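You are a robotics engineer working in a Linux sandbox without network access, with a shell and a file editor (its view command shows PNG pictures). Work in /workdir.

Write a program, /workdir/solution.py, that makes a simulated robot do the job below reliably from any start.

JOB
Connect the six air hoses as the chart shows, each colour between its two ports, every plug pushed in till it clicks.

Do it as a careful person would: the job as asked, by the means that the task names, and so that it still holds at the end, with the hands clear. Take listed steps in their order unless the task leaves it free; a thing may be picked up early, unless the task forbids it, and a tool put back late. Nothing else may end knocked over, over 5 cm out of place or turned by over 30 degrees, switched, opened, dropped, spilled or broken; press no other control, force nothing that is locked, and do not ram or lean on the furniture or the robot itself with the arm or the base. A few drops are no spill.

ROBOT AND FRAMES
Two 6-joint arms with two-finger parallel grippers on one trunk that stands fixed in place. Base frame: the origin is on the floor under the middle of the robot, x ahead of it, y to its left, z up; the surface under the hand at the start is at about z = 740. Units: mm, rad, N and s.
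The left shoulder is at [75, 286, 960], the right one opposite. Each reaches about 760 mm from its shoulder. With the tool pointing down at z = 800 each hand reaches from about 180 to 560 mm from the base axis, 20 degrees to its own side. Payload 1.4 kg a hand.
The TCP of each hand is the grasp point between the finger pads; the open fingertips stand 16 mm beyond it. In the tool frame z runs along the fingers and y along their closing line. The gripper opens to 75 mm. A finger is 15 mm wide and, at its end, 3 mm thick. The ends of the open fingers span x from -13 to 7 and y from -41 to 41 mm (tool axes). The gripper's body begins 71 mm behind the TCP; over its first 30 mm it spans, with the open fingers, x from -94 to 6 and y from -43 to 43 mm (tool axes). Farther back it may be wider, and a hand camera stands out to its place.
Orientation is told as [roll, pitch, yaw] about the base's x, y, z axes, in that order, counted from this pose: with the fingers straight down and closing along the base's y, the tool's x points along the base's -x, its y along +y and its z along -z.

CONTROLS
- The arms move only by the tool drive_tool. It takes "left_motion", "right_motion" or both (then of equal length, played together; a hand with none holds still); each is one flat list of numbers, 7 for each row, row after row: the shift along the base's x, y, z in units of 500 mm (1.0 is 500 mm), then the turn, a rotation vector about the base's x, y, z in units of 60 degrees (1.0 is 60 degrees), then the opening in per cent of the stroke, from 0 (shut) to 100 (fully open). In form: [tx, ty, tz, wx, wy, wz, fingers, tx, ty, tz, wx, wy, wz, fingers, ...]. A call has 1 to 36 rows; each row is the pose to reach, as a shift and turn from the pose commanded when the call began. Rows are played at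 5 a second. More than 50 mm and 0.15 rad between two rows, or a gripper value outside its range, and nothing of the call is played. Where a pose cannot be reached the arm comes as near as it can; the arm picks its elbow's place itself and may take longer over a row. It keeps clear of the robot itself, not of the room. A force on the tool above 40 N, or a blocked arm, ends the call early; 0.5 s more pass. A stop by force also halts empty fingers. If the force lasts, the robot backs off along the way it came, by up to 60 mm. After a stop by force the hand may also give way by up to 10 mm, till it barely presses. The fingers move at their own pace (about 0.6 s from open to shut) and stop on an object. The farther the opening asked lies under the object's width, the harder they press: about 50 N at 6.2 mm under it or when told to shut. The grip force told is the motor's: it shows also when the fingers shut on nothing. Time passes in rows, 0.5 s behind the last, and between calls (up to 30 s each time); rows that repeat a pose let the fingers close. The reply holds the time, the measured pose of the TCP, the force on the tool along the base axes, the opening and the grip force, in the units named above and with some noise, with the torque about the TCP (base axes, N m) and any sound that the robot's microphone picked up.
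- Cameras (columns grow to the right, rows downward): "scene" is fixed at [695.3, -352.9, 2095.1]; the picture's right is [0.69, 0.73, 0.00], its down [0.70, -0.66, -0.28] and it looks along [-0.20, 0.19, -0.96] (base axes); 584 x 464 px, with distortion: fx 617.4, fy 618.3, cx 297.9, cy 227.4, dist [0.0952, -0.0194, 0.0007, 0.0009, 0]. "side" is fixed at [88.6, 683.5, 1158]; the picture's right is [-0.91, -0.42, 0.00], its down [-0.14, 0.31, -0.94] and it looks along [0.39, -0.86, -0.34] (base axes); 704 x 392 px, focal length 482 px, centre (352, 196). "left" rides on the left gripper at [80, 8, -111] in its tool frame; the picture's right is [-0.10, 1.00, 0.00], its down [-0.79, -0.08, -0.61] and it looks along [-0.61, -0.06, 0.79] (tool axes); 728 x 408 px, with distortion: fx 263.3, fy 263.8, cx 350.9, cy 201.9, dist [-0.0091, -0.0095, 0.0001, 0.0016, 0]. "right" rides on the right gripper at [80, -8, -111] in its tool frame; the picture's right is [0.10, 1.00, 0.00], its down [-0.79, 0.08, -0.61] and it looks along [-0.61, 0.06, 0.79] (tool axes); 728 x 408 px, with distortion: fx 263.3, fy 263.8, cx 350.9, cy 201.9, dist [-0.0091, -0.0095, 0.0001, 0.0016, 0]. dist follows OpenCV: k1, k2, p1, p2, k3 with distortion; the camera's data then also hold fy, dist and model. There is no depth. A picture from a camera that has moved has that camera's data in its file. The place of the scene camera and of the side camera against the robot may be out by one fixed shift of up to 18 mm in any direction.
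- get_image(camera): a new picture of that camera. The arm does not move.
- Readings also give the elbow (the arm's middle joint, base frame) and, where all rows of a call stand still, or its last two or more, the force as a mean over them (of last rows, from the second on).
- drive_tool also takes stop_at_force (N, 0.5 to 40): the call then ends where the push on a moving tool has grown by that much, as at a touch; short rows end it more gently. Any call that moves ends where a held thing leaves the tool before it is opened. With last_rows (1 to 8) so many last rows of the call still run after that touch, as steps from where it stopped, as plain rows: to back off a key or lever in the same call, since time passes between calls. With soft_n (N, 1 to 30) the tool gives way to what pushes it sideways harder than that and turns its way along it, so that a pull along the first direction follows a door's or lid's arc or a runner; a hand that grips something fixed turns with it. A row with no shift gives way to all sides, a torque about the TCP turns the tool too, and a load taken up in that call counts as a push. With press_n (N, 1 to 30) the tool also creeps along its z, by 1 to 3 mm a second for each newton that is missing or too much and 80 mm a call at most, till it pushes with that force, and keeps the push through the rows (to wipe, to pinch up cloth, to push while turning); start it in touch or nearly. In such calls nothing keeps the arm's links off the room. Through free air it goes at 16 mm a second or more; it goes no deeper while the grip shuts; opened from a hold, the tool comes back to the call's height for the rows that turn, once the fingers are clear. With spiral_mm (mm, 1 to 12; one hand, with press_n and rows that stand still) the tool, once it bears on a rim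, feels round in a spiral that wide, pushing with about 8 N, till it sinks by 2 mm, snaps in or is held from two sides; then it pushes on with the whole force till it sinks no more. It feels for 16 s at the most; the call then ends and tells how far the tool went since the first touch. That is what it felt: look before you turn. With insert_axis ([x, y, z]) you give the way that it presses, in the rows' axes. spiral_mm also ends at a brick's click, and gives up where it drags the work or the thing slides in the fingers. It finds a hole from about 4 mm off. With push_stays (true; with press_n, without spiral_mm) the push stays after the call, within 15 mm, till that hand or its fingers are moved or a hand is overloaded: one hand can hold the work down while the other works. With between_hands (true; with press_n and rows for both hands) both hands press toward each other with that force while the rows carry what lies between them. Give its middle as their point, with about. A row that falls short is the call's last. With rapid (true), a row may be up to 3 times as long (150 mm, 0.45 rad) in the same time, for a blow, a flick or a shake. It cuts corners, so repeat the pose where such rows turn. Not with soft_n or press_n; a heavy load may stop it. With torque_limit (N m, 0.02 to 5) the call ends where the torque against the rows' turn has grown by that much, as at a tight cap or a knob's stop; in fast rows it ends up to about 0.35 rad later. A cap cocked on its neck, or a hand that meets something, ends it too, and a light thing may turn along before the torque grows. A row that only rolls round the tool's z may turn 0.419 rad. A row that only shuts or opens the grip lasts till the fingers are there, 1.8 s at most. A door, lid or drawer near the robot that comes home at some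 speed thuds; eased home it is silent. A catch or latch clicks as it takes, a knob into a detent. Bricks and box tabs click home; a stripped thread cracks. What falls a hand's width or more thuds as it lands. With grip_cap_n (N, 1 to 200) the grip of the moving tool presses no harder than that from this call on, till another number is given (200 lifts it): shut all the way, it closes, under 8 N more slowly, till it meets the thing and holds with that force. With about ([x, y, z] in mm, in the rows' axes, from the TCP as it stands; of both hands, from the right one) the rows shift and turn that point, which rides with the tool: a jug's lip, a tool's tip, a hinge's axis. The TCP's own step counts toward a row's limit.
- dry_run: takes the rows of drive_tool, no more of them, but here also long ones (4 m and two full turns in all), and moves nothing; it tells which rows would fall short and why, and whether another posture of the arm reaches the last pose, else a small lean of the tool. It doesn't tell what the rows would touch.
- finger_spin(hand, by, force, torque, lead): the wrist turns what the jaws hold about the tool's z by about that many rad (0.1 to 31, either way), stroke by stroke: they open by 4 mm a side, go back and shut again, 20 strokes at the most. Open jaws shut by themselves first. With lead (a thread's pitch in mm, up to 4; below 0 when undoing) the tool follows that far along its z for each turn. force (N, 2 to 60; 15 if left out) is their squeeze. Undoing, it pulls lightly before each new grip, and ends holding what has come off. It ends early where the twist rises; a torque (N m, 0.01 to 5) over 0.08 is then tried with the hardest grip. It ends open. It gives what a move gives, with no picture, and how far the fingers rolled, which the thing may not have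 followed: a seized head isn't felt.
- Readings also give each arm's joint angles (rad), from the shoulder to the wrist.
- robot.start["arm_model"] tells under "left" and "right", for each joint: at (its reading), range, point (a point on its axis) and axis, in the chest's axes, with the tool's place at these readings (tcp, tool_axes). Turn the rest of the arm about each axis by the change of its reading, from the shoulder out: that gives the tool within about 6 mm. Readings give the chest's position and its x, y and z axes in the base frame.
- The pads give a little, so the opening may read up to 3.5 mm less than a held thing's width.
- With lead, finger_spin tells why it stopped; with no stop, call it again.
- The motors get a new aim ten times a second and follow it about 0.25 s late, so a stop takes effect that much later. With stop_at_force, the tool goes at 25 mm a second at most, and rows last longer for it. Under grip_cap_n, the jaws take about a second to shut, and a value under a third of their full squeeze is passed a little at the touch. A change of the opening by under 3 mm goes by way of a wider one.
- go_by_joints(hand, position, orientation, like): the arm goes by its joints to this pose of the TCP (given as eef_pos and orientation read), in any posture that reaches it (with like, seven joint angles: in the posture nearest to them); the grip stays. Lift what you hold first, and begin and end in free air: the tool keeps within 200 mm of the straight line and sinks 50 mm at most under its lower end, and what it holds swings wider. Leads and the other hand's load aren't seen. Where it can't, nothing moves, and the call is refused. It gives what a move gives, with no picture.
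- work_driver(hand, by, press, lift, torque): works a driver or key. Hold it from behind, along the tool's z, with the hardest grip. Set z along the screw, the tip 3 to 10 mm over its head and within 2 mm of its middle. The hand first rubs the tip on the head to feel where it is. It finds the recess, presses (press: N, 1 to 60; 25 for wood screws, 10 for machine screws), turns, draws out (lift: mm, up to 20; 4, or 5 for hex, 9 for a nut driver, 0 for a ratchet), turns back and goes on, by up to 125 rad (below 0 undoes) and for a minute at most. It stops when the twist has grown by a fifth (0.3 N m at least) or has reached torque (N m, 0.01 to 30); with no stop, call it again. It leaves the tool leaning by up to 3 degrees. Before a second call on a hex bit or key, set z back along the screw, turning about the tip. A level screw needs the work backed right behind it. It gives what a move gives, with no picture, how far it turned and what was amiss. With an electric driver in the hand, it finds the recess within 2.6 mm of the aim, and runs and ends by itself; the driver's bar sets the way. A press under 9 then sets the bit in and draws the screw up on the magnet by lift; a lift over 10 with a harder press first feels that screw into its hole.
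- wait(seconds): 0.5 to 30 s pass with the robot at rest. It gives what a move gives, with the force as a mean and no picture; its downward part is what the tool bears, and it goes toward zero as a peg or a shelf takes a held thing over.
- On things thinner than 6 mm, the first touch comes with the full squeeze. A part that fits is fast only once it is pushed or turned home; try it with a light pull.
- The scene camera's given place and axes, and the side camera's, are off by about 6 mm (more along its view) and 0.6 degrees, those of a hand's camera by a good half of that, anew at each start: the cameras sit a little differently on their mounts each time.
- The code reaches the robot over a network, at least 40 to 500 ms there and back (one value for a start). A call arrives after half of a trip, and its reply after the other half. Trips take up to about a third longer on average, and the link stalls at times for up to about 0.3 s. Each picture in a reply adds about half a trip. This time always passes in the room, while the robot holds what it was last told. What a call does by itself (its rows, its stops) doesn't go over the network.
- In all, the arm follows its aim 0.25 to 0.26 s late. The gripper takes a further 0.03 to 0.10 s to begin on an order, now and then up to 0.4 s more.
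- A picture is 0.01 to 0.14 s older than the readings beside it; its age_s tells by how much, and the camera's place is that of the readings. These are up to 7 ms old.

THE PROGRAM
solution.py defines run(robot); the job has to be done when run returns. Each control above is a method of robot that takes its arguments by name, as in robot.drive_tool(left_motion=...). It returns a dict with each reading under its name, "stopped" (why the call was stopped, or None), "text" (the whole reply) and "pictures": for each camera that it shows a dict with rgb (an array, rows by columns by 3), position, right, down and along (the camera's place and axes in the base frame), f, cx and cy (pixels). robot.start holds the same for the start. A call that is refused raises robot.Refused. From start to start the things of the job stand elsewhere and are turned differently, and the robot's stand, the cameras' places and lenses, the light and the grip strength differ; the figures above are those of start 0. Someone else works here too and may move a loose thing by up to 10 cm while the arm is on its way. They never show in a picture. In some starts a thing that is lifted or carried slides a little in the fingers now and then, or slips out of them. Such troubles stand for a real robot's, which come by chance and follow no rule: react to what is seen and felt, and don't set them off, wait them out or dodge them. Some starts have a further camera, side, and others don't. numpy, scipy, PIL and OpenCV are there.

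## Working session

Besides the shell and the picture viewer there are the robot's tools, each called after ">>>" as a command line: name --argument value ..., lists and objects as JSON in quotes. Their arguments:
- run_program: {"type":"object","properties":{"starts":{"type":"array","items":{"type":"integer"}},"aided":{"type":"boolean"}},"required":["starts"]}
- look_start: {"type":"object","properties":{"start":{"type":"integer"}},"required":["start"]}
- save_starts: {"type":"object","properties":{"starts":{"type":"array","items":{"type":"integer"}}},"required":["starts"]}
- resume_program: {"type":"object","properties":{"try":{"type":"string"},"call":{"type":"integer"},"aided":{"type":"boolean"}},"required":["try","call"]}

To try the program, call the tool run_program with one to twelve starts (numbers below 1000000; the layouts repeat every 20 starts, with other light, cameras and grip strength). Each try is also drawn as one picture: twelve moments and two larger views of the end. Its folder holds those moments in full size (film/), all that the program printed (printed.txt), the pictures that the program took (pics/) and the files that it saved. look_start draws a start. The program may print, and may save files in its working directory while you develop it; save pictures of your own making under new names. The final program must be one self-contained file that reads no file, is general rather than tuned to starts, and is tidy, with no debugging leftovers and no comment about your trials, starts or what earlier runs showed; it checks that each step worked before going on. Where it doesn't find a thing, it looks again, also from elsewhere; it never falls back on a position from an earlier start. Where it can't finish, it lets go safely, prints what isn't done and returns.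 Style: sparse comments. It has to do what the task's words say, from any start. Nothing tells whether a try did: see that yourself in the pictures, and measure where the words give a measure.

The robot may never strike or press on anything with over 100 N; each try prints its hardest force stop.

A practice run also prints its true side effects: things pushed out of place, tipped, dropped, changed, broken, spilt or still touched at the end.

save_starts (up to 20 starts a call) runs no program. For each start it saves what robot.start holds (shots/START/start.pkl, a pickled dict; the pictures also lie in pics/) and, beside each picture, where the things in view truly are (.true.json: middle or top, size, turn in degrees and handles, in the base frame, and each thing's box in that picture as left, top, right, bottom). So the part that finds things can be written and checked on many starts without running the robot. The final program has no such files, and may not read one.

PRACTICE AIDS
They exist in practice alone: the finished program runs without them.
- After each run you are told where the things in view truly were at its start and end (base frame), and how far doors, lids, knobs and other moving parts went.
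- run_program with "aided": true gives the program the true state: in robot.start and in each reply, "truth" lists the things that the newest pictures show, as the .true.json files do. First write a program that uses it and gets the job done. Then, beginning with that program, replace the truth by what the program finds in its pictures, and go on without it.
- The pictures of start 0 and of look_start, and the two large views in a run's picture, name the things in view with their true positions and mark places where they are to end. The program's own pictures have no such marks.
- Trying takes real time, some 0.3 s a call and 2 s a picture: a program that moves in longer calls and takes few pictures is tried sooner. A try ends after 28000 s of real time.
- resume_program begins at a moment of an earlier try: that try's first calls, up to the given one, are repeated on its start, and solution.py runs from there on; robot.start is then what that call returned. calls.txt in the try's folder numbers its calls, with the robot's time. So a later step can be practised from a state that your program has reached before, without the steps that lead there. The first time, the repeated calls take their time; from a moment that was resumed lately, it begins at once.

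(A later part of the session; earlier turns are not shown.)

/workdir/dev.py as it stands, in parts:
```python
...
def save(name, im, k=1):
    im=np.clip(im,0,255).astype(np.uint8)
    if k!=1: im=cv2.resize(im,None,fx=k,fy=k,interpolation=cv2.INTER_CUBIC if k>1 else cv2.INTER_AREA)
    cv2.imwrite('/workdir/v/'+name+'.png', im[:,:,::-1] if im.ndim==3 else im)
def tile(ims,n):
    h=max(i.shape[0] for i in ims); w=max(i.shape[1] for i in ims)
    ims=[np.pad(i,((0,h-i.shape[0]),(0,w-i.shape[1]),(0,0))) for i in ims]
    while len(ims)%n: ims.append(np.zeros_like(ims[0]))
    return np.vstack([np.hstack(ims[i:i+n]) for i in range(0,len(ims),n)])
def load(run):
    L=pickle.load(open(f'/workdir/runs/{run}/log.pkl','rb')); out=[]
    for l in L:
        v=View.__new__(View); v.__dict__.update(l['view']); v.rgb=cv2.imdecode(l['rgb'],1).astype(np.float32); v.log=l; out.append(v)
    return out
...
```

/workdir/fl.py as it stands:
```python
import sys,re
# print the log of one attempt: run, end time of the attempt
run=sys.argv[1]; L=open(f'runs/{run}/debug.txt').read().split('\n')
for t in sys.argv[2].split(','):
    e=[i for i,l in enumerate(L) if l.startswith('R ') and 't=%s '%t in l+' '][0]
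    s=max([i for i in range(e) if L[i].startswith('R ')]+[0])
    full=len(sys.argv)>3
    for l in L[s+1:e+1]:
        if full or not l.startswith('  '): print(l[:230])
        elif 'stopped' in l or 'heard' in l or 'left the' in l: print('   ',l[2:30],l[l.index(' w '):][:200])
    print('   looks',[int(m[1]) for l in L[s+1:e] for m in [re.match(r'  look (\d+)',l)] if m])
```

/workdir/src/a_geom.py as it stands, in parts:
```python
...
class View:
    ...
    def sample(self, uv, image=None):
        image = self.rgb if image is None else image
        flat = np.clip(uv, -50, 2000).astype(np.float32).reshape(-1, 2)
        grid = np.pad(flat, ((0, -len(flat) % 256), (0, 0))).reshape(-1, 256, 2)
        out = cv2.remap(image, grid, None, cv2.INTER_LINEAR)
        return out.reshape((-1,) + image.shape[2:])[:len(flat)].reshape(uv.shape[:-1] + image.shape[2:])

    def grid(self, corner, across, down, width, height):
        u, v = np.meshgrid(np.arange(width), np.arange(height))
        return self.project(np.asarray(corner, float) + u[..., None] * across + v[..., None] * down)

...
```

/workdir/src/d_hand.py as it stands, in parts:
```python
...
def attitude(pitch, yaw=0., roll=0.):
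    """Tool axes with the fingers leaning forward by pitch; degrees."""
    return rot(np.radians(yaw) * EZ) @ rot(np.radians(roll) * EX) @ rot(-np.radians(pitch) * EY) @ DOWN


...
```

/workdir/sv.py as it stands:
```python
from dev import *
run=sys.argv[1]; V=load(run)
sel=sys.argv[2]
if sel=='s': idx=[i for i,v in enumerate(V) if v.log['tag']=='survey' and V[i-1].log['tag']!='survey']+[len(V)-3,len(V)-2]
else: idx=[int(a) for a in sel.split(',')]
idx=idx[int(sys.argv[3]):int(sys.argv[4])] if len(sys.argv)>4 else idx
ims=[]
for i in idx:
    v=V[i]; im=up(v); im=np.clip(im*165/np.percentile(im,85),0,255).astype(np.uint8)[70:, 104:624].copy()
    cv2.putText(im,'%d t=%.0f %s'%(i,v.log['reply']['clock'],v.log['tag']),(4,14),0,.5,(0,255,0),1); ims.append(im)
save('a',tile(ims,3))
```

View /workdir/runs/007_start1/film.png

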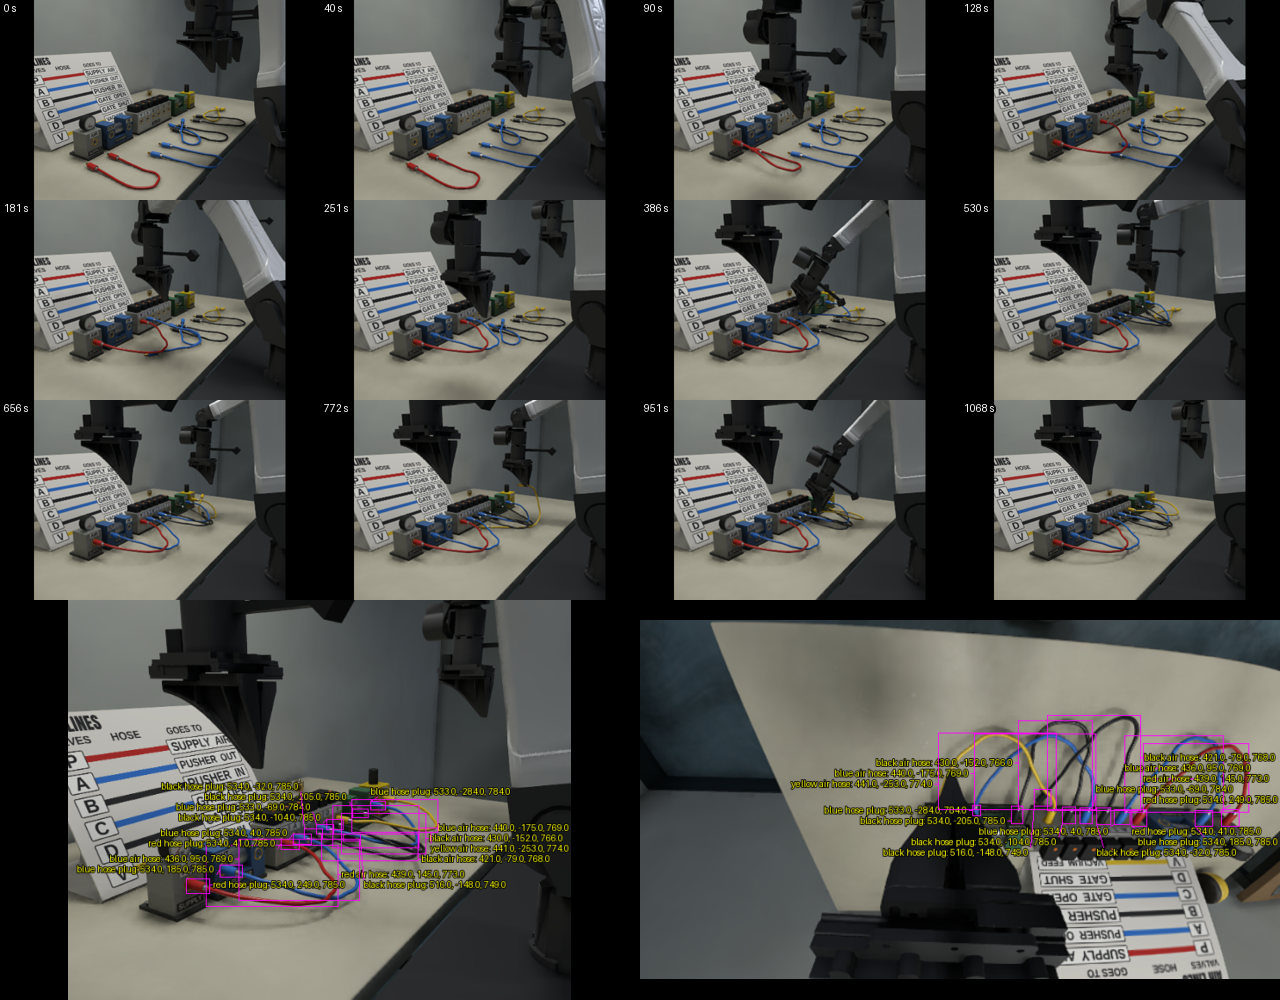

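```bash
cd /workdir && python sv.py 007_start1 s 0 15; grep -n "later" -B8 runs/007_start1/debug.txt | grep -v "  drive\|  look" | head -40 | cut -c1-220
```

```text
256- loose [array([-133.68, -332.84,    8.15,   -1.84,   -0.01,    0.81]), array([-112.67, -329.28,    8.17,   -1.03,    0.  ,    0.79])]
257- plan V right part [-133.68 -332.84    8.15   -1.84   -0.01] score 0.81 cost 18.2 met 13.8 hit 0.2 in 1.5 -13 28.0 14 21 -3 False entry [ -3.24 -11.56   0.  ]
258- plan FEED right part [-112.67 -329.28    8.17   -1.03    0.  ] score 0.79 cost 8.0 met 4.9 hit 0.2 in 0.0 -13 28.0 -14 21 3 False entry [0. 0. 0.]
259- plan None right part [-122.02 -273.11   17.3    -1.81    0.  ] score 0.00 cost 9.2 met 0.0 hit 0.0 in 0.3 -7 12 0 21 0 False entry [0. 0. 0.]
260- plan None right part [-147.53 -267.56    8.16   -1.03    0.  ] score 0.00 cost 8.7 met 0.0 hit 0.0 in -0.0 -7 12 0 21 0 False entry [0. 0. 0.]
261:R later ('yellow', 'V', 'FEED') cost 8.0
--
490- loose [array([ -36.45, -193.69,    7.  ,   -0.69,    0.  ,    0.61])]
491- mate 0.17558028928527025 [ -36.45 -193.69    7.     -0.69    0.  ] 0.6064313628067736
492- plan None right part [ -36.45 -193.69    7.     -0.69    0.  ] score 0.61 cost 9.2 met 2.7 hit 0.0 in 0.0 -10 28.0 0 21 0 False entry [0. 0. 0.]
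493:R later ('black', 'B', 'IN') cost inf
--
504- loose [array([ -36.34, -193.98,    7.  ,   -0.7 ,    0.  ,    0.62])]
505- mate 0.1715394179000495 [ -36.34 -193.98    7.     -0.7     0.  ] 0.6205270440689361
506- plan None right part [ -36.34 -193.98    7.     -0.7     0.  ] score 0.62 cost 8.6 met 2.1 hit 0.0 in 0.0 -10 28.0 0 21 0 False entry [0. 0. 0.]
507:R later ('black', 'B', 'IN') cost inf
--
518- loose [array([ -36.23, -193.74,    7.  ,   -0.69,    0.  ,    0.6 ])]
519- mate 0.18448470071611078 [ -36.23 -193.74    7.     -0.69    0.  ] 0.6047904686503854
520- plan None right part [ -36.23 -193.74    7.     -0.69    0.  ] score 0.60 cost 7.6 met 1.1 hit 0.0 in 0.0 -10 28.0 0 21 0 False entry [0. 0. 0.]
521:R later ('black', 'B', 'IN') cost inf
--
532- loose [array([ -36.8 , -193.72,    7.  ,   -0.69,    0.  ,    0.61])]
533- mate 0.17201149517868045 [ -36.8  -193.72    7.     -0.69    0.  ] 0.613636589901341
534- plan None right part [ -36.8  -193.72    7.     -0.69    0.  ] score 0.61 cost 10.9 met 4.4 hit 0.0 in 0.0 -10 28.0 0 21 0 False entry [0. 0. 0.]
535:R later ('black', 'B', 'IN') cost inf
--
546- loose [array([ -36.55, -193.6 ,    7.  ,   -0.7 ,    0.  ,    0.59])]
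547- mate 0.18664617658701985 [ -36.55 -193.6     7.     -0.7     0.  ] 0.5896003626120946
548- plan None right part [ -36.55 -193.6     7.     -0.7     0.  ] score 0.59 cost 7.8 met 1.3 hit 0.0 in -0.0 -10 28.0 0 21 0 False entry [0. 0. 0.]
549:R later ('black', 'B', 'IN') cost inf
--
744- loose [array([-33.84, -95.74,   9.  ,  -0.28,  -0.25,   0.58])]
745- mate 0.16365478792863147 [-33.84 -95.74   9.    -0.28  -0.25] 0.5845941825989389
746- plan None right part [-82.81 -84.56  14.19  -0.28   0.  ] score 0.00 cost 8.7 met 0.2 hit 0.0 in 0.0 -7 12 0 21 0 False entry [0. 0. 0.]
747:R later ('black', 'B', 'IN') cost inf
--
758- loose [array([-33.52, -95.84,   8.19,  -0.29,  -0.18,   0.6 ])]
759- mate 0.17301660274906558 [-33.52 -95.84   8.19  -0.29  -0.18] 0.5951328113370432
760- plan None right part [-82.69 -84.14  17.33  -0.15   0.  ] score 0.00 cost 8.0 met 0.0 hit 0.0 in 0.0 -7 12 0 21 0 False entry [0. 0. 0.]
```

View /workdir/v/a.png

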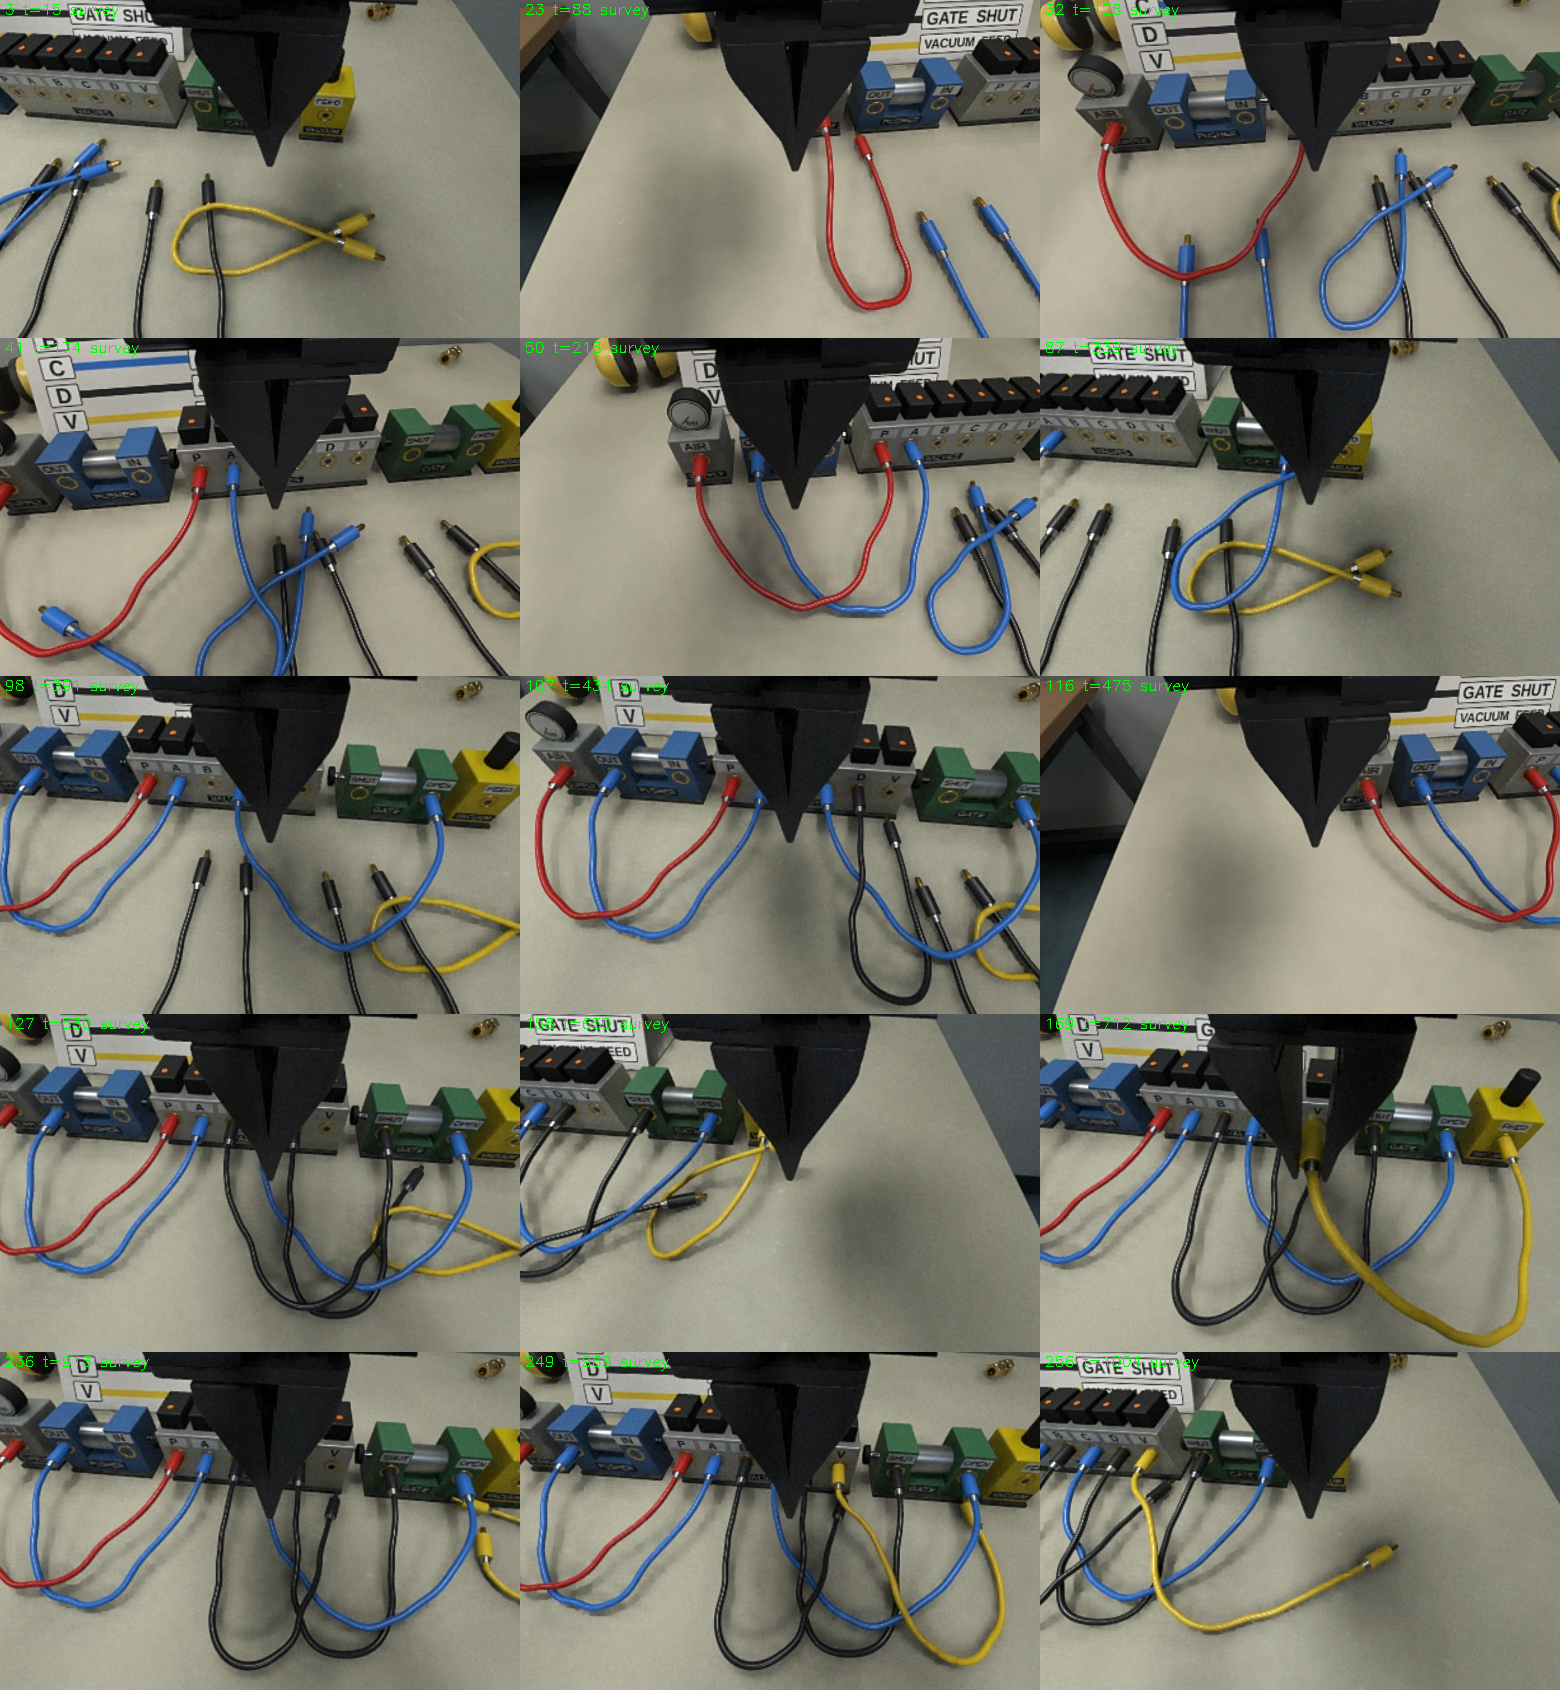

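```bash
cd /workdir && python fl.py 007_start1 710 full | tail -32 | cut -c1-260; grep -n "t=710" -A14 runs/007_start1/debug.txt | cut -c1-260 | tail -16
```

```text
 width 12.5
 nose [-28.3    0.    26.04]
  drive call 450 t=676.0 right at [-53.46 -92.25  50.39] [ -1.11 -28.02   0.52] lag [1.3  2.25 3.95] [0.94 0.04 0.08] F [-3.7 -1.4  0.7] w 12.5 51.0 {'step': 25}  
  look 165 call 451 right marks 18 tcp [-53.55 -92.31  50.64] [ -1.22 -28.3    0.72] slack [-0.15 -0.21  0.05] [-0.15 -0.19  0.13] cpu 0.1
  drive call 452 t=678.1 right at [-44.31 -88.53  55.54] [  0.02 -28.06   0.23] lag [0.44 0.7  2.93] [ 0.93  0.11 -0.19] F [-3.3 -1.5 -0.4] w 12.5 51.4 {'step': 4}  
  drive call 453 t=679.5 right at [-40.41 -88.55  55.05] [  0.13 -28.05   0.07] lag [ 0.64 -0.77  2.49] [ 0.81  0.16 -0.32] F [-2.8 -1.6  0.5] w 12.5 50.8 {'step': 3}  
  look 166 call 454 right marks 17 tcp [-40.64 -89.17  54.91] [  0.28 -28.12  -0.08] slack [-0.3  -0.04  0.2 ] [-0.13 -0.28  0.16] cpu 0.1
 nose at [-3.26  1.84  0.78]
  drive call 455 t=683.5 right at [-31.12 -91.95  55.92] [ -0.08 -26.93  -0.21] lag [29.89  2.17 15.25] [ 1.44 -7.27 -1.47] F [-7.6 -0.1  1.2] w 12.5 50.8 {'step': 4}  
 entered [ 5.91 -2.12  0.52]
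  drive call 456 t=685.8 right at [-52.94 -89.93  50.94] [ -0.54 -27.54   0.65] lag [ 1.67 -0.06  3.81] [ 0.5  -0.47 -0.39] F [-2.8 -1.2  0.3] w 12.5 51.0 {'step': 12}  
  look 167 call 457 right marks 18 tcp [-53.02 -90.87  50.1 ] [ -0.53 -27.65   0.53] slack [ 0.05 -0.65 -0.41] [-0.1  -0.31  0.1 ] cpu 0.1
  drive call 458 t=688.0 right at [-44.85 -90.26  56.41] [ -0.16 -28.3   -0.  ] lag [1.4  0.2  4.04] [ 0.63 -0.16 -0.31] F [-0.2  0.5 -0.7] w 12.5 50.9 {'step': 4}  
  drive call 459 t=689.3 right at [-39.82 -89.87  58.74] [  0.07 -28.34  -0.22] lag [1.04 0.07 2.03] [ 0.56  0.19 -0.12] F [-3.3 -0.9  0.7] w 12.5 51.0 {'step': 3}  
  look 168 call 460 right marks 20 tcp [-40.45 -89.61  58.96] [  0.11 -28.28  -0.09] slack [-0.16 -0.35  0.5 ] [-0.11 -0.21  0.19] cpu 0.1
 nose at [-2.89  0.59  4.92]
  drive call 461 t=693.1 right at [-30.83 -91.57  57.71] [ -0.33 -27.15  -0.03] lag [29.72  2.57 15.19] [ 1.41 -7.   -1.33] F [-3.1  1.4  2.3] w 12.5 50.9 {'step': 4}  
 entered [ 6.23 -1.74  2.45]
  drive call 462 t=695.8 right at [-27.9  -93.73  56.1 ] [ -1.25 -25.79   0.48] lag [66.83  5.82 34.46] [  2.84 -16.78  -2.96] F [-21.3   0.3   6.2] w 12.5 51.5 {'step': 5}  
 pushed [ 8.91 -4.   -0.03] 23 False
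  drive call 463 t=697.5 right at [-21.2  -93.6   49.75] [ -1.33 -26.62   0.64] lag [74.49  6.19 46.45] [  3.15 -19.35  -3.49] F [-21.1  -0.9  -1.4] w 12.5 50.7 {'step': 5}  
 pushed [15.77 -3.79 -5.84] 28 False
  drive call 464 t=699.2 right at [-19.21 -94.28  49.8 ] [ -1.2  -26.8    0.75] lag [86.    7.37 54.43] [  3.43 -22.34  -4.27] F [-24.5  -0.5   1.6] w 12.5 50.8 {'step': 5}  
 pushed [17.79 -4.34 -5.67] 33 False
  drive call 465 t=702.7 right at [-54.15 -90.77  51.63] [ -0.63 -27.82   0.49] lag [2.89 0.76 3.19] [ 0.56 -0.19 -0.19] F [-2.5 -1.6  1.2] w 12.5 51.1 {'step': 12}  
 spot [ -86. -102.    7.    0.    0.]
  drive call 466 t=705.9 right at [ -98.51 -101.05   29.54] [ -0.64 -27.89   0.31] lag [ 0.52 -0.97  1.23] [ 0.56 -0.11  0.  ] F [-0.5 -0.5  1.8] w 12.5 50.5 {'step': 25}  
  drive call 467 t=707.1 right at [ -98.07 -102.94   18.83] [ -0.33 -28.2   -0.03] lag [ 0.54 -0.03  1.39] [0.86 0.06 0.19] F [-0.7  0.   2.3] w 12.5 50.9 {'step': 6.0}  
  drive call 468 t=708.5 right at [ -97.97 -103.42   18.86] [ -0.21 -28.09   0.08] lag [0.44 0.47 1.39] [ 0.77 -0.06  0.02] F [-1.2  1.2  0.4] w 22.5 0.4 {'opening': 23, 'hold': 1}  
  drive call 469 t=710.5 right at [-138.68 -102.37  135.49] [ -0.55 -27.65   0.63] lag [ 0.6  -1.07  4.59] [ 0.32 -0.44 -0.39] F [ 0.3 -1.1 -1.9] w 22.8 0.0 {'step': 30}  
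R V r cost 1.1 connect  FAILED t=710 
   looks [158, 159, 160, 161, 162, 163, 164, 165, 166, 167, 168]
649:  drive call 469 t=710.5 right at [-138.68 -102.37  135.49] [ -0.55 -27.65   0.63] lag [ 0.6  -1.07  4.59] [ 0.32 -0.44 -0.39] F [ 0.3 -1.1 -1.9] w 22.8 0.0 {'step': 30}  
650:R V r cost 1.1 connect  FAILED t=710 
651-  drive call 470 t=712.2 right at [-130.59  -96.52  157.05] [-0.65 -0.55  0.29] lag [0.36 1.05 2.85] [ 0.66  0.54 -0.25] F [-3.7 -2.7 -0.9] w 13.0 51.0 {'opening': 0, 'step': 48}  
652-  look 169 call 471 right marks 22 tcp [-129.49  -95.83  157.14] [-0.54 -0.6   0.16] slack [ 0.   -0.15  0.17] [-0.03 -0.15  0.02] cpu 0.1
653-  drive call 472 t=714.4 right at [-226.67 -120.03  171.24] [-0.51 -0.45  0.69] lag [-1.54 -0.52  3.66] [ 0.51  0.44 -0.67] F [ 3.5  0.9 -0.2] w 13.0 51.5 {'opening': 0, 'step': 48}  
654-  look 170 call 473 right marks 17 tcp [-226.65 -121.07  170.78] [-0.59 -0.43  0.59] slack [ 0.39 -0.74 -0.4 ] [-0.06 -0.16 -0.13] cpu 0.1
655-  drive call 474 t=716.9 right at [-228.13 -265.5   172.29] [-0.54 -0.43 -0.03] lag [0.04 0.07 2.5 ] [0.53 0.46 0.09] F [2.4 0.9 0. ] w 13.0 51.0 {'opening': 0, 'step': 48}  
656-  look 171 call 475 right marks 23 tcp [-228.58 -264.98  172.59] [-0.49 -0.34  0.05] slack [ 0.12 -0.47 -0.33] [-0.02 -0.04 -0.08] cpu 0.1
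657-  drive call 476 t=719.0 right at [-130.9  -239.41  157.54] [-0.4  -0.21  0.53] lag [ 0.8  -1.09  2.41] [ 0.4   0.21 -0.52] F [-4.2  0.2 -0.9] w 13.0 50.7 {'opening': 0, 'step': 48}  
658-  look 172 call 477 right marks 25 tcp [-129.95 -240.01  158.1 ] [-0.33 -0.27  0.48] slack [ 0.28 -0.66  0.26] [ 0.06 -0.04 -0.13] cpu 0.1
659- loose []
660- mate 1.111260344540647 [-120.29 -315.01   38.72    6.51    0.01] 0.08002417676476849
661-  drive call 478 t=722.5 right at [-109.77 -219.11  157.78] [-0.3  -0.15  0.59] lag [-0.33 -1.36  2.16] [ 0.31  0.14 -0.58] F [ 4.3 -0.2 -0.8] w 13.0 51.2 {'opening': 0, 'step': 48}  
662-  look 173 call 479 right marks 26 tcp [-110.78 -219.66  157.4 ] [-0.31  0.08  0.54] slack [ 0.28 -0.85  0.44] [ 0.05  0.13 -0.15] cpu 0.1
663-  drive call 480 t=724.7 right at [-207.89 -194.89  169.86] [-0.2  -0.17  0.46] lag [-0.32 -0.63  5.15] [ 0.21  0.15 -0.46] F [ 3.4  0.1 -0.7] w 13.0 51.2 {'opening': 0, 'step': 48}  
664-  look 174 call 481 right marks 21 tcp [-208.37 -194.56  169.32] [-0.17 -0.35  0.54] slack [ 0.22 -0.27 -0.68] [ 0.03 -0.09 -0.1 ] cpu 0.1
```

```bash
cd /workdir && python sv.py 007_start0 s 0 15
```

```text
(no output)
```

View /workdir/v/a.png

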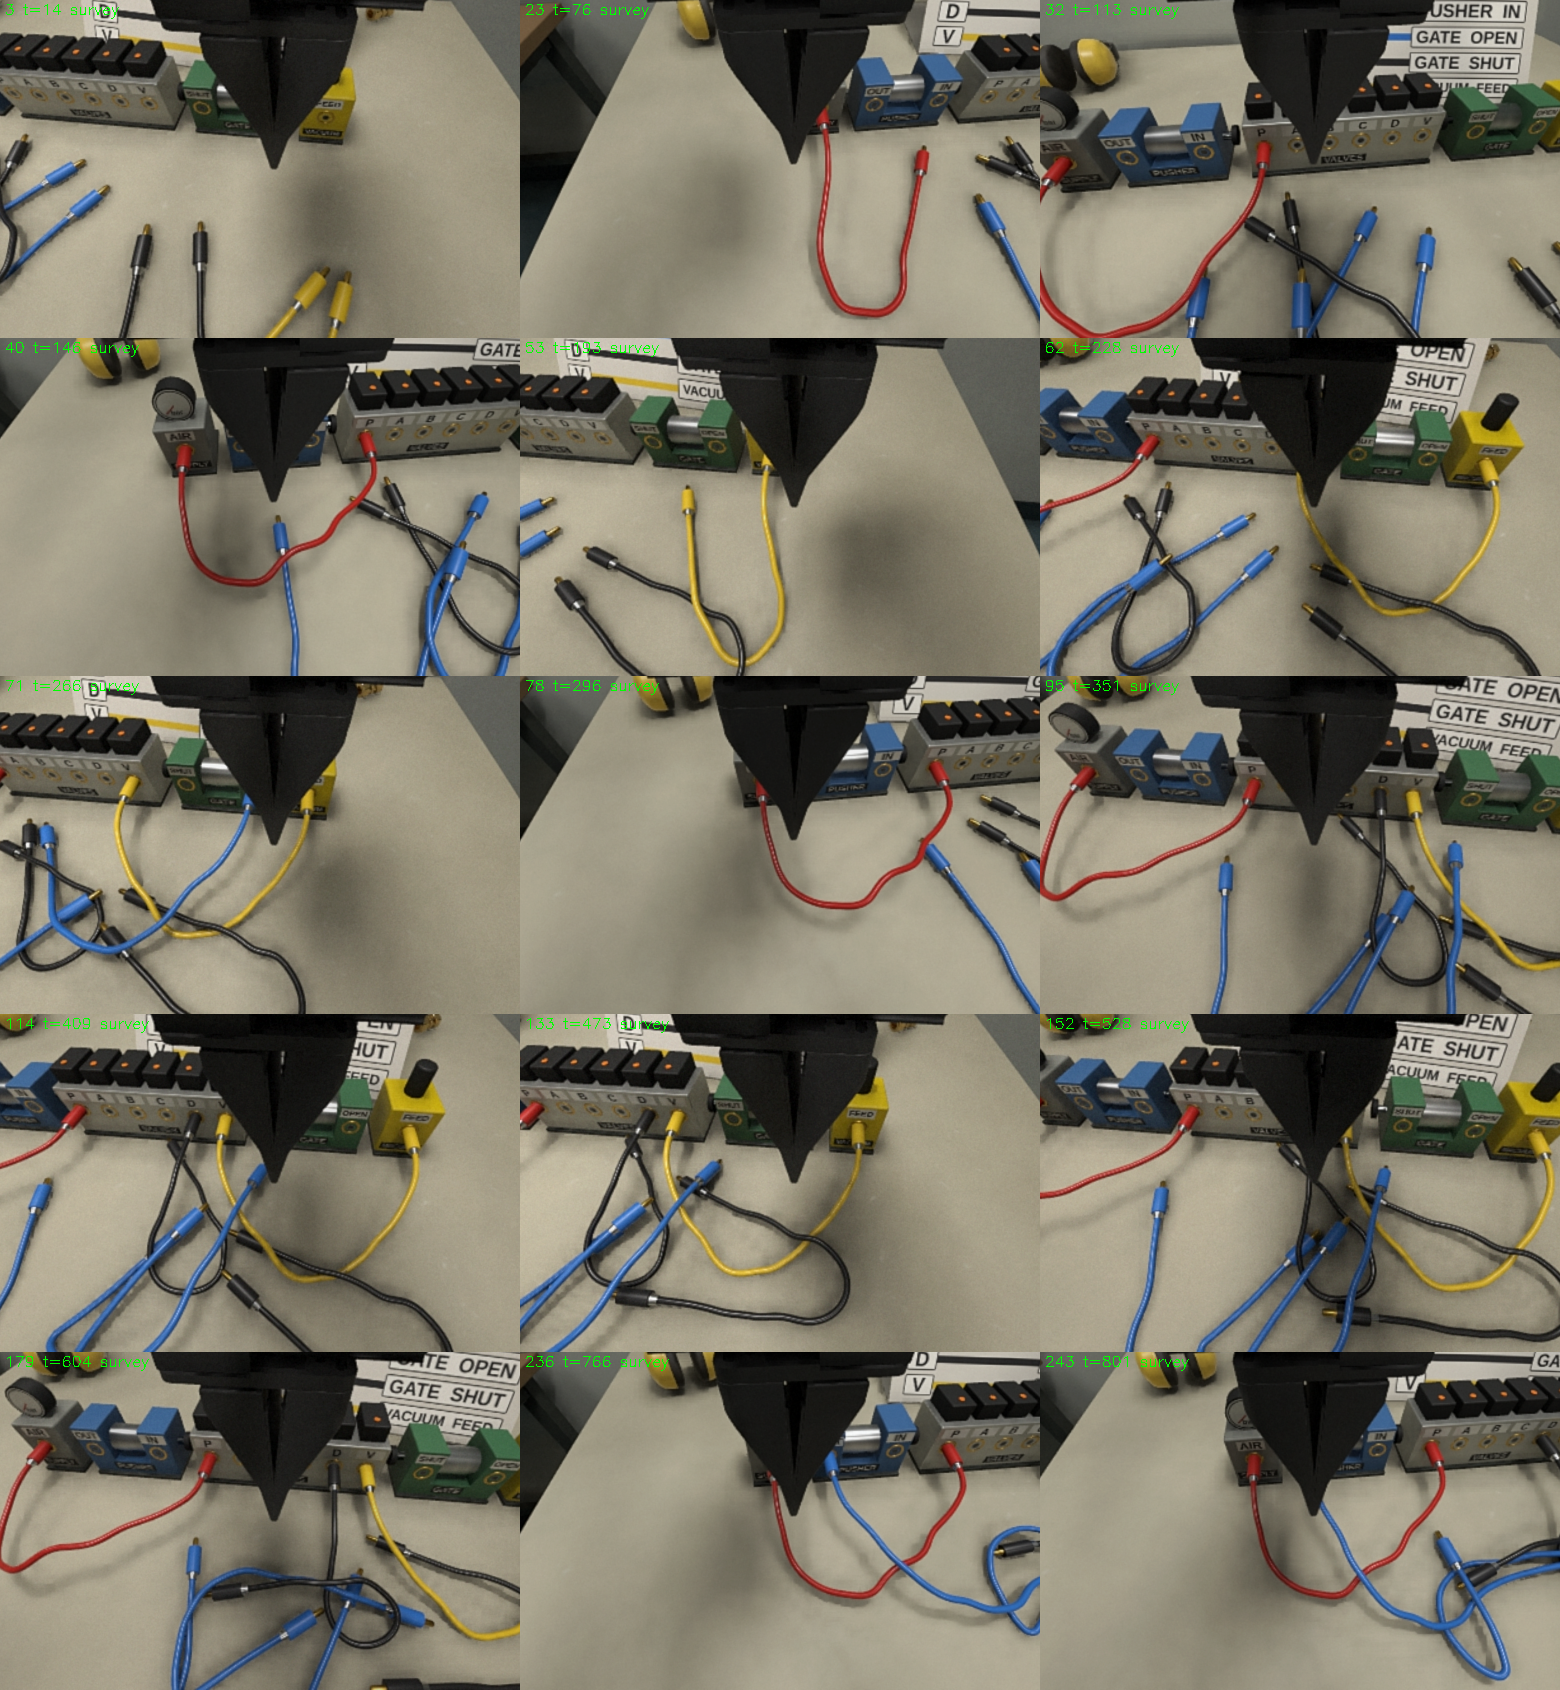

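```bash
cd /workdir && python fl.py 007_start0 292 full | grep -v "^  look" | cut -c1-250 | tail -22; python fl.py 007_start0 406,469,526,603 | cut -c1-250
```

```text
  drive call 199 t=265.9 right at [-128.3  -275.32  161.68] [ 0.29 -0.45  0.1 ] lag [-1.76 -1.3  -1.74] [-0.29  0.45 -0.11] F [-2.8  0.2 -1.4] w 0.0 38.5 {'opening': 0, 'step': 48}  
  drive call 201 t=267.7 right at [-228.53 -251.02  173.95] [0.37 0.02 0.43] lag [ 0.51 -0.59  1.1 ] [-0.35 -0.03 -0.44] F [ 2.8 -1.3  0.5] w 0.0 37.8 {'opening': 0, 'step': 48}  
  drive call 203 t=269.7 right at [-228.64 -106.92  173.07] [ 0.12 -0.34  0.26] lag [0.61 0.26 1.89] [-0.11  0.34 -0.29] F [-2.2 -1.7 -0.6] w 0.0 38.2 {'opening': 0, 'step': 48}  
  drive call 205 t=271.5 right at [-129.42 -130.8   158.94] [ 0.16 -0.24 -0.15] lag [-0.6  -0.8   0.99] [-0.17  0.24  0.15] F [-4.   0.  -1.7] w 0.0 37.8 {'opening': 0, 'step': 48}  
 loose [array([-103.01,  123.81,    7.  ,    0.36,    0.  ,    0.79]), array([-145.45,  -79.83,   12.42,   -0.67,   -0.04,    0.7 ]), array([-68.33,   4.72,   7.  ,   0.68,   0.  ,   0.67])]
 mate 0.13186422461038724 [-68.33   4.72   7.     0.68   0.  ] 0.671060137282512
 plan C right part [-68.33   4.72   7.     0.68   0.  ] score 0.67 cost 20.2 met 17.9 hit 0.0 in 1.2 -13 28.0 0 21 -3 False entry [ 7.57 -9.31  0.  ]
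 plan None right part [-139.72  -51.58   10.6     0.68    0.  ] score 0.00 cost 12.6 met 2.2 hit 0.0 in 0.5 -7 28.0 0 21 0 False entry [0. 0. 0.]
  drive call 207 t=276.5 right at [-147.61  -56.78   79.92] [ -0.09 -27.8   38.86] lag [ 0.96 -0.52 -2.08] [ 0.14 -0.12  0.35] F [0.6 0.7 1. ] w 0.0 38.2 {'opening': 0}  
  drive call 209 t=278.5 right at [-145.96  -57.66   36.12] [ -0.21 -28.18  39.09] lag [ 0.18 -0.13 -1.23] [0.2  0.09 0.49] F [-0.2 -0.5  0.8] w 0.0 38.5 {'step': 12}  
  drive call 210 t=279.9 right at [-145.97  -58.05   35.72] [ -0.32 -28.06  39.21] lag [ 0.18  0.27 -0.83] [0.35 0.07 0.43] F [-1.2 -0.7  1.9] w 21.0 0.1 {'opening': 21, 'hold': 1}  
  drive call 212 t=281.6 right at [-145.68  -57.46   20.27] [  0.22 -28.2   39.27] lag [-0.82  0.52 -0.08] [0.1  0.09 0.18] F [-0.2 -0.3  1.5] w 21.0 0.1 {'step': 6.0}  
 short [ 1.   -0.22 -0.63]
  drive call 213 t=283.5 right at [-144.98  -57.97   20.36] [  0.11 -28.2   39.43] lag [-1.52  1.02 -0.18] [0.17 0.16 0.07] F [-1.  -1.3  0.5] w 5.2 26.6 {'opening': 2, 'hold': 1}  
 width 5.2
 spot [-134.   42.    7.    0.    0.]
  drive call 215 t=287.3 right at [-208.06   -8.37   72.82] [-18.73 -35.59   8.96] lag [-25.95  52.89 -41.97] [15.3   8.71  1.37] F [ 15.9 -19.2   0.3] w 6.2 31.4 {'step': 25}  ["right hand out of reach, approached as far as the a
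  drive call 216 t=288.3 right at [-231.53   34.61   60.83] [ -3.09 -29.38   1.52] lag [-28.17  60.65 -84.19] [17.94 10.19  0.97] F [-1.1 -2.2  0.3] w 5.6 28.4 {'step': 6.0}  ["right hand out of reach, approached as far as the arm
  drive call 217 t=289.6 right at [-234.03   42.65   60.21] [ -0.11 -28.07   0.35] lag [-25.67  52.45 -83.69] [15.34  8.88  0.67] F [ 0.9  0.1 -0.7] w 23.6 0.0 {'opening': 23, 'hold': 1}  
  drive call 218 t=291.7 right at [-251.06   -5.69  224.22] [-18.2  -35.25   9.89] lag [-22.77  49.91 -83.91] [14.7   8.44  0.44] F [ 1.1 -0.6 -2.1] w 23.6 0.0 {'step': 30}  
R C r cost 12.6 move   t=292 POP
   looks [71, 72, 73, 74, 75, 76, 77]
 loose [array([-173.32, -136.61,    8.15,    1.01,   -0.01,    0.79]), array([-130.2 , -137.46,    9.34,    1.28,   -0.07,    0.55]), array([-25.13, -26.86,   7.  ,   0.68,   0.  ,   0.5 ])]
 mate 0.7630990405623629 [-221.12 -285.78    7.      4.86    0.  ] 0.198382302125295
 loose [array([-173.44, -136.58,    8.14,    1.04,    0.11,    0.74]), array([-129.28, -136.24,    8.62,   -1.86,    0.14,    0.54])]
 mate 0.7272804008555958 [-223.79 -281.18    8.4     4.76   -0.02] 0.19693578545373816
 loose [array([-173.26, -136.59,    8.19,    1.  ,   -0.01,    0.77]), array([-130.73, -138.34,    9.17,    1.28,   -0.04,    0.55]), array([-26.  , -28.14,   7.  ,   0.7 ,   0.  ,   0.54]), array([-136.97, -125.19,   19.71,   -1.
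 mate 0.7493749972385553 [-223.34 -272.67    7.      4.68    0.  ] 0.153601367341016
 loose [array([-26.67, -25.58,   7.  ,   0.66,   0.  ,   0.55]), array([-145.06, -189.79,    9.2 ,    1.63,    0.02,    0.55]), array([-130.25, -139.31,    7.  ,    1.34,    0.  ,    0.53]), array([-167.98,  -98.58,    7.  ,   -1.
 mate 0.42448553272371925 [-145.06 -189.79    9.2     1.63    0.02] 0.5460394885096916
 plan SHUT right part [-145.06 -189.79    9.2     1.63    0.02] score 0.55 cost 21.5 met 17.9 hit 0.1 in 1.2 -10 28.0 14 21 -3 False entry [11.63  6.68  0.  ]
 plan None right part [-151.38 -259.96    7.      1.35    0.  ] score 0.00 cost 8.7 met 0.0 hit 0.0 in 0.0 -7 12 0 21 0 False entry [0. 0. 0.]
 short [ 0.59 -0.67  2.84]
    drive call 305 t=401.6 right  w 2.0 0.0 {'opening': 2, 'hold': 1} stopped in row 2 (right hand): the held thing left the tool; the commanded pose is now the 
 width 2.0
R SHUT r cost 8.7 move MISSED  t=406 
   looks [95, 96, 97, 98, 99, 100, 101, 102, 103, 104, 105, 106, 107, 108, 109, 110, 111, 112, 113]
 loose [array([-172.72, -136.15,    7.  ,    0.98,    0.  ,    0.75]), array([-130.27, -139.81,    9.4 ,    1.24,   -0.04,    0.52])]
 mate 0.7613876741988613 [-227.98 -282.23    7.      4.78    0.  ] 0.19844014300240406
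 loose [array([-172.77, -136.43,    7.  ,    0.99,    0.  ,    0.74]), array([-128.3 , -137.06,    7.  ,   -1.81,    0.  ,    0.54]), array([-136.02, -135.73,   19.29,   -1.72,   -0.09,    0.49]), array([-143.83, -183.19,    9.15,
 mate 0.7620127107143818 [-227.9  -258.81    7.      4.58    0.  ] 0.16671321809291836
 loose [array([-172.96, -136.22,    8.1 ,    0.96,   -0.04,    0.78]), array([-129.86, -138.7 ,    9.08,    1.23,   -0.04,    0.56]), array([-25.96, -28.23,   7.  ,   0.7 ,   0.  ,   0.55]), array([-136.91, -129.12,   20.81,   -1.
 mate 0.7402534650603971 [-172.96 -136.22    8.1     0.96   -0.04] 0.7814310179936758
 loose [array([-26.48, -25.44,   7.  ,   0.66,   0.  ,   0.54]), array([-150.18, -192.85,    8.24,    1.4 ,   -0.04,    0.54]), array([-129.37, -138.99,    7.  ,    1.34,    0.  ,    0.52]), array([-167.65,  -97.95,    7.  ,   -1.
 mate 0.41010105420693765 [-150.18 -192.85    8.24    1.4    -0.04] 0.5407926609218038
 plan SHUT right part [-150.18 -192.85    8.24    1.4    -0.04] score 0.54 cost 34.6 met 29.3 hit 0.2 in 1.8 -10 34 -14 21 3 False entry [19.8  8.7  0. ]
 plan None right part [-159.35 -253.07    9.      1.4     0.  ] score 0.00 cost 8.3 met 0.0 hit 0.0 in 0.0 -7 12 0 21 0 True entry [0. 0. 0.]
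 short [ 0.62 -0.64  1.19]
 width 5.2
 spot [ -86.   -179.      7.      1.05    0.  ]
R SHUT r cost 8.3 move   t=469 
   looks [114, 115, 116, 117, 118, 119, 120, 121, 122, 123, 124, 125, 126, 127, 128, 129, 130, 131, 132]
 loose [array([-185.64, -106.2 ,    7.  ,    1.56,    0.  ,    0.57]), array([-25.13, -27.46,   7.  ,   0.7 ,   0.  ,   0.55]), array([ -73.61, -120.6 ,    7.  ,    1.1 ,    0.  ,    0.47])]
 mate 0.7767383405168052 [-182.32 -269.81    7.      4.96    0.  ] 0.13071833483071216
 loose [array([-26.21, -28.45,   7.  ,   0.71,   0.  ,   0.56]), array([ -74.4 , -120.24,    8.2 ,    1.14,   -0.02,    0.49])]
 mate 0.8574446483280346 [-185.01 -264.37    7.      4.83    0.  ] 0.08037478575752008
 loose [array([-185.41, -106.24,    7.  ,    1.55,    0.  ,    0.57])]
 mate 0.7982144508816135 [-182.25 -270.18    7.      4.97    0.  ] 0.11885540978125335
 loose [array([-185.15, -110.81,    7.  ,    1.61,    0.  ,    0.65]), array([-26.31, -25.5 ,   7.  ,   0.72,   0.  ,   0.53]), array([ -75.37, -114.96,    9.46,   -1.87,   -0.03,    0.45]), array([-82.85, -97.59,  16.5 ,  -1.47, 
 mate 0.3971196344204937 [-26.31 -25.5    7.     0.72   0.  ] 0.5331655403335361
 plan SHUT right part [-26.31 -25.5    7.     0.72   0.  ] score 0.53 cost 2.7 met 1.7 hit 0.0 in 0.0 -13 34 0 24 0 False entry [0. 0. 0.]
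 refit [-25.69 -27.24   7.     0.72   0.  ] 0.37
 refit [-25.62 -28.2    7.     0.7    0.  ] 0.32
 short [-4.09  3.56  7.84]
 width 0.0
R SHUT r cost 2.7 connect MISSED FAILED t=526 
   looks [133, 134, 135, 136, 137, 138, 139, 140, 141, 142, 143, 144, 145, 146, 147, 148, 149, 150, 151]
 loose [array([-27.35, -26.46,   7.  ,   0.76,   0.  ,   0.55])]
 mate 0.8028318611674458 [-175.47 -278.62    7.      5.28    0.  ] 0.11861627893201235
 loose [array([-27.71, -26.78,   7.  ,   0.76,   0.  ,   0.53])]
 mate 0.8559379812077473 [-172.18 -281.21    8.05    5.38   -0.02] 0.07415531101501177
 loose [array([-26.67, -26.39,   7.  ,   0.73,   0.  ,   0.54]), array([-186.3 , -106.09,    7.  ,    1.56,    0.  ,    0.53])]
 mate 0.8436823021879556 [-176.58 -276.13    7.      5.23    0.  ] 0.09663390423846058
 loose [array([-186.36, -110.28,    7.  ,    1.64,    0.  ,    0.62]), array([-29.34, -24.58,   7.  ,   0.79,   0.  ,   0.59])]
 mate 0.9412118378381863 [-291.67  110.99    7.      1.59    0.  ] 0.09771821415685772
 loose []
 mate 0.8069341588354428 [-178.04 -275.78    8.52    5.11    0.05] 0.11454403422549046
 loose [array([-186.35, -105.73,    7.  ,    1.53,    0.  ,    0.55]), array([-26.48, -26.08,   7.  ,   0.76,   0.  ,   0.54])]
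 mate 0.3848814249931917 [-26.48 -26.08   7.     0.76   0.  ] 0.5353783746089529
 plan SHUT right part [-26.48 -26.08   7.     0.76   0.  ] score 0.54 cost 21.1 met 10.7 hit 0.4 in 0.7 -13 28.0 -14 21 3 False entry [4.33 4.15 0.  ]
 plan None right part [-68.98 -69.68   7.     0.87   0.  ] score 0.00 cost 13.4 met 0.5 hit 0.0 in 0.4 -7 28.0 0 21 0 False entry [ 4.58 -3.88  0.  ]
 short [ 0.69 -0.17  5.03]
 width 5.2
 spot [-98. -23.   7.   0.   0.]
R SHUT r cost 13.4 move   t=603 
   looks [152, 153, 154, 155, 156, 157, 158, 159, 160, 161, 162, 163, 164, 165, 166, 167, 168, 169, 170, 171, 172, 173, 174, 175, 176, 177, 178]
```

```bash
cd /workdir && cat m16.py; cat > m22.py <<'EOF'
from dev import *
# strips along the finger gap at the first look before each port
ims=[]
for run in sys.argv[1:]:
    V=load(run)
    for i,v in enumerate(V):
        if v.log['tag'].startswith('insert') and V[i-1].log['tag']=='pick':
            R=attitude(0).T@attitude(28)
            a=np.array([-np.cos(.49),0,np.sin(.49)])
            o=np.array([-4.5,0,13.])
            uv=v.grid(v.tcp+v.axes@(o+a*55+[0,-11,0]), v.axes[:,1]/4, -v.axes@a/4*1.5, 88, 250)
            im=v.sample(uv)
            im=np.clip(255*(np.clip(im,0,255)/np.percentile(v.rgb,90)*.8)**.75,0,255).astype(np.uint8)
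            cv2.putText(im,'%s %d'%(run[9:],i),(2,12),0,.4,(0,255,0),1); cv2.putText(im,v.log['tag'][7:],(2,245),0,.4,(0,255,0),1)
            ims.append(im)
save('a',tile(ims,17))
EOF
python m22.py 007_start9 007_start14 007_start6 007_start7 007_start8
```

```text
from dev import *
import re
A=[]
for run in sys.argv[1:]:
    V=load(run); org=origin_of(V); print(run,org)
    L=open(f'runs/{run}/debug.txt').read().split('\n')
    noses={}
    for l in L:
        m=re.match(r'  look (\d+)',l)
        if m: k=int(m[1])
        if l.startswith(' nose ['): noses[k]=np.array([float(a) for a in l[7:-1].split()])
    for k,nose in noses.items():
        out=''; big=False
        for j in (k,k+1,k+2):
            if j>k and not V[j].log['tag'].startswith('insert'): break
            h=held_truth(V[j],org)
            if h:
                d=h[1]+NOSE*h[2]-nose; big|=np.linalg.norm(d)>2.3
                if j==k+2: A.append(V[j].axes@d)
                out+=' | %s p%5.1f y%5.1f'%(np.round(d,1),np.degrees(np.arctan2(h[2][2],-h[2][0])),np.degrees(np.arcsin(h[2][1])))
        if big: print(k,V[k+1].log['tag'][7:],nose,out)
A=np.array(A); print(len(A),np.percentile(A,[5,25,50,75,95],axis=0))
```

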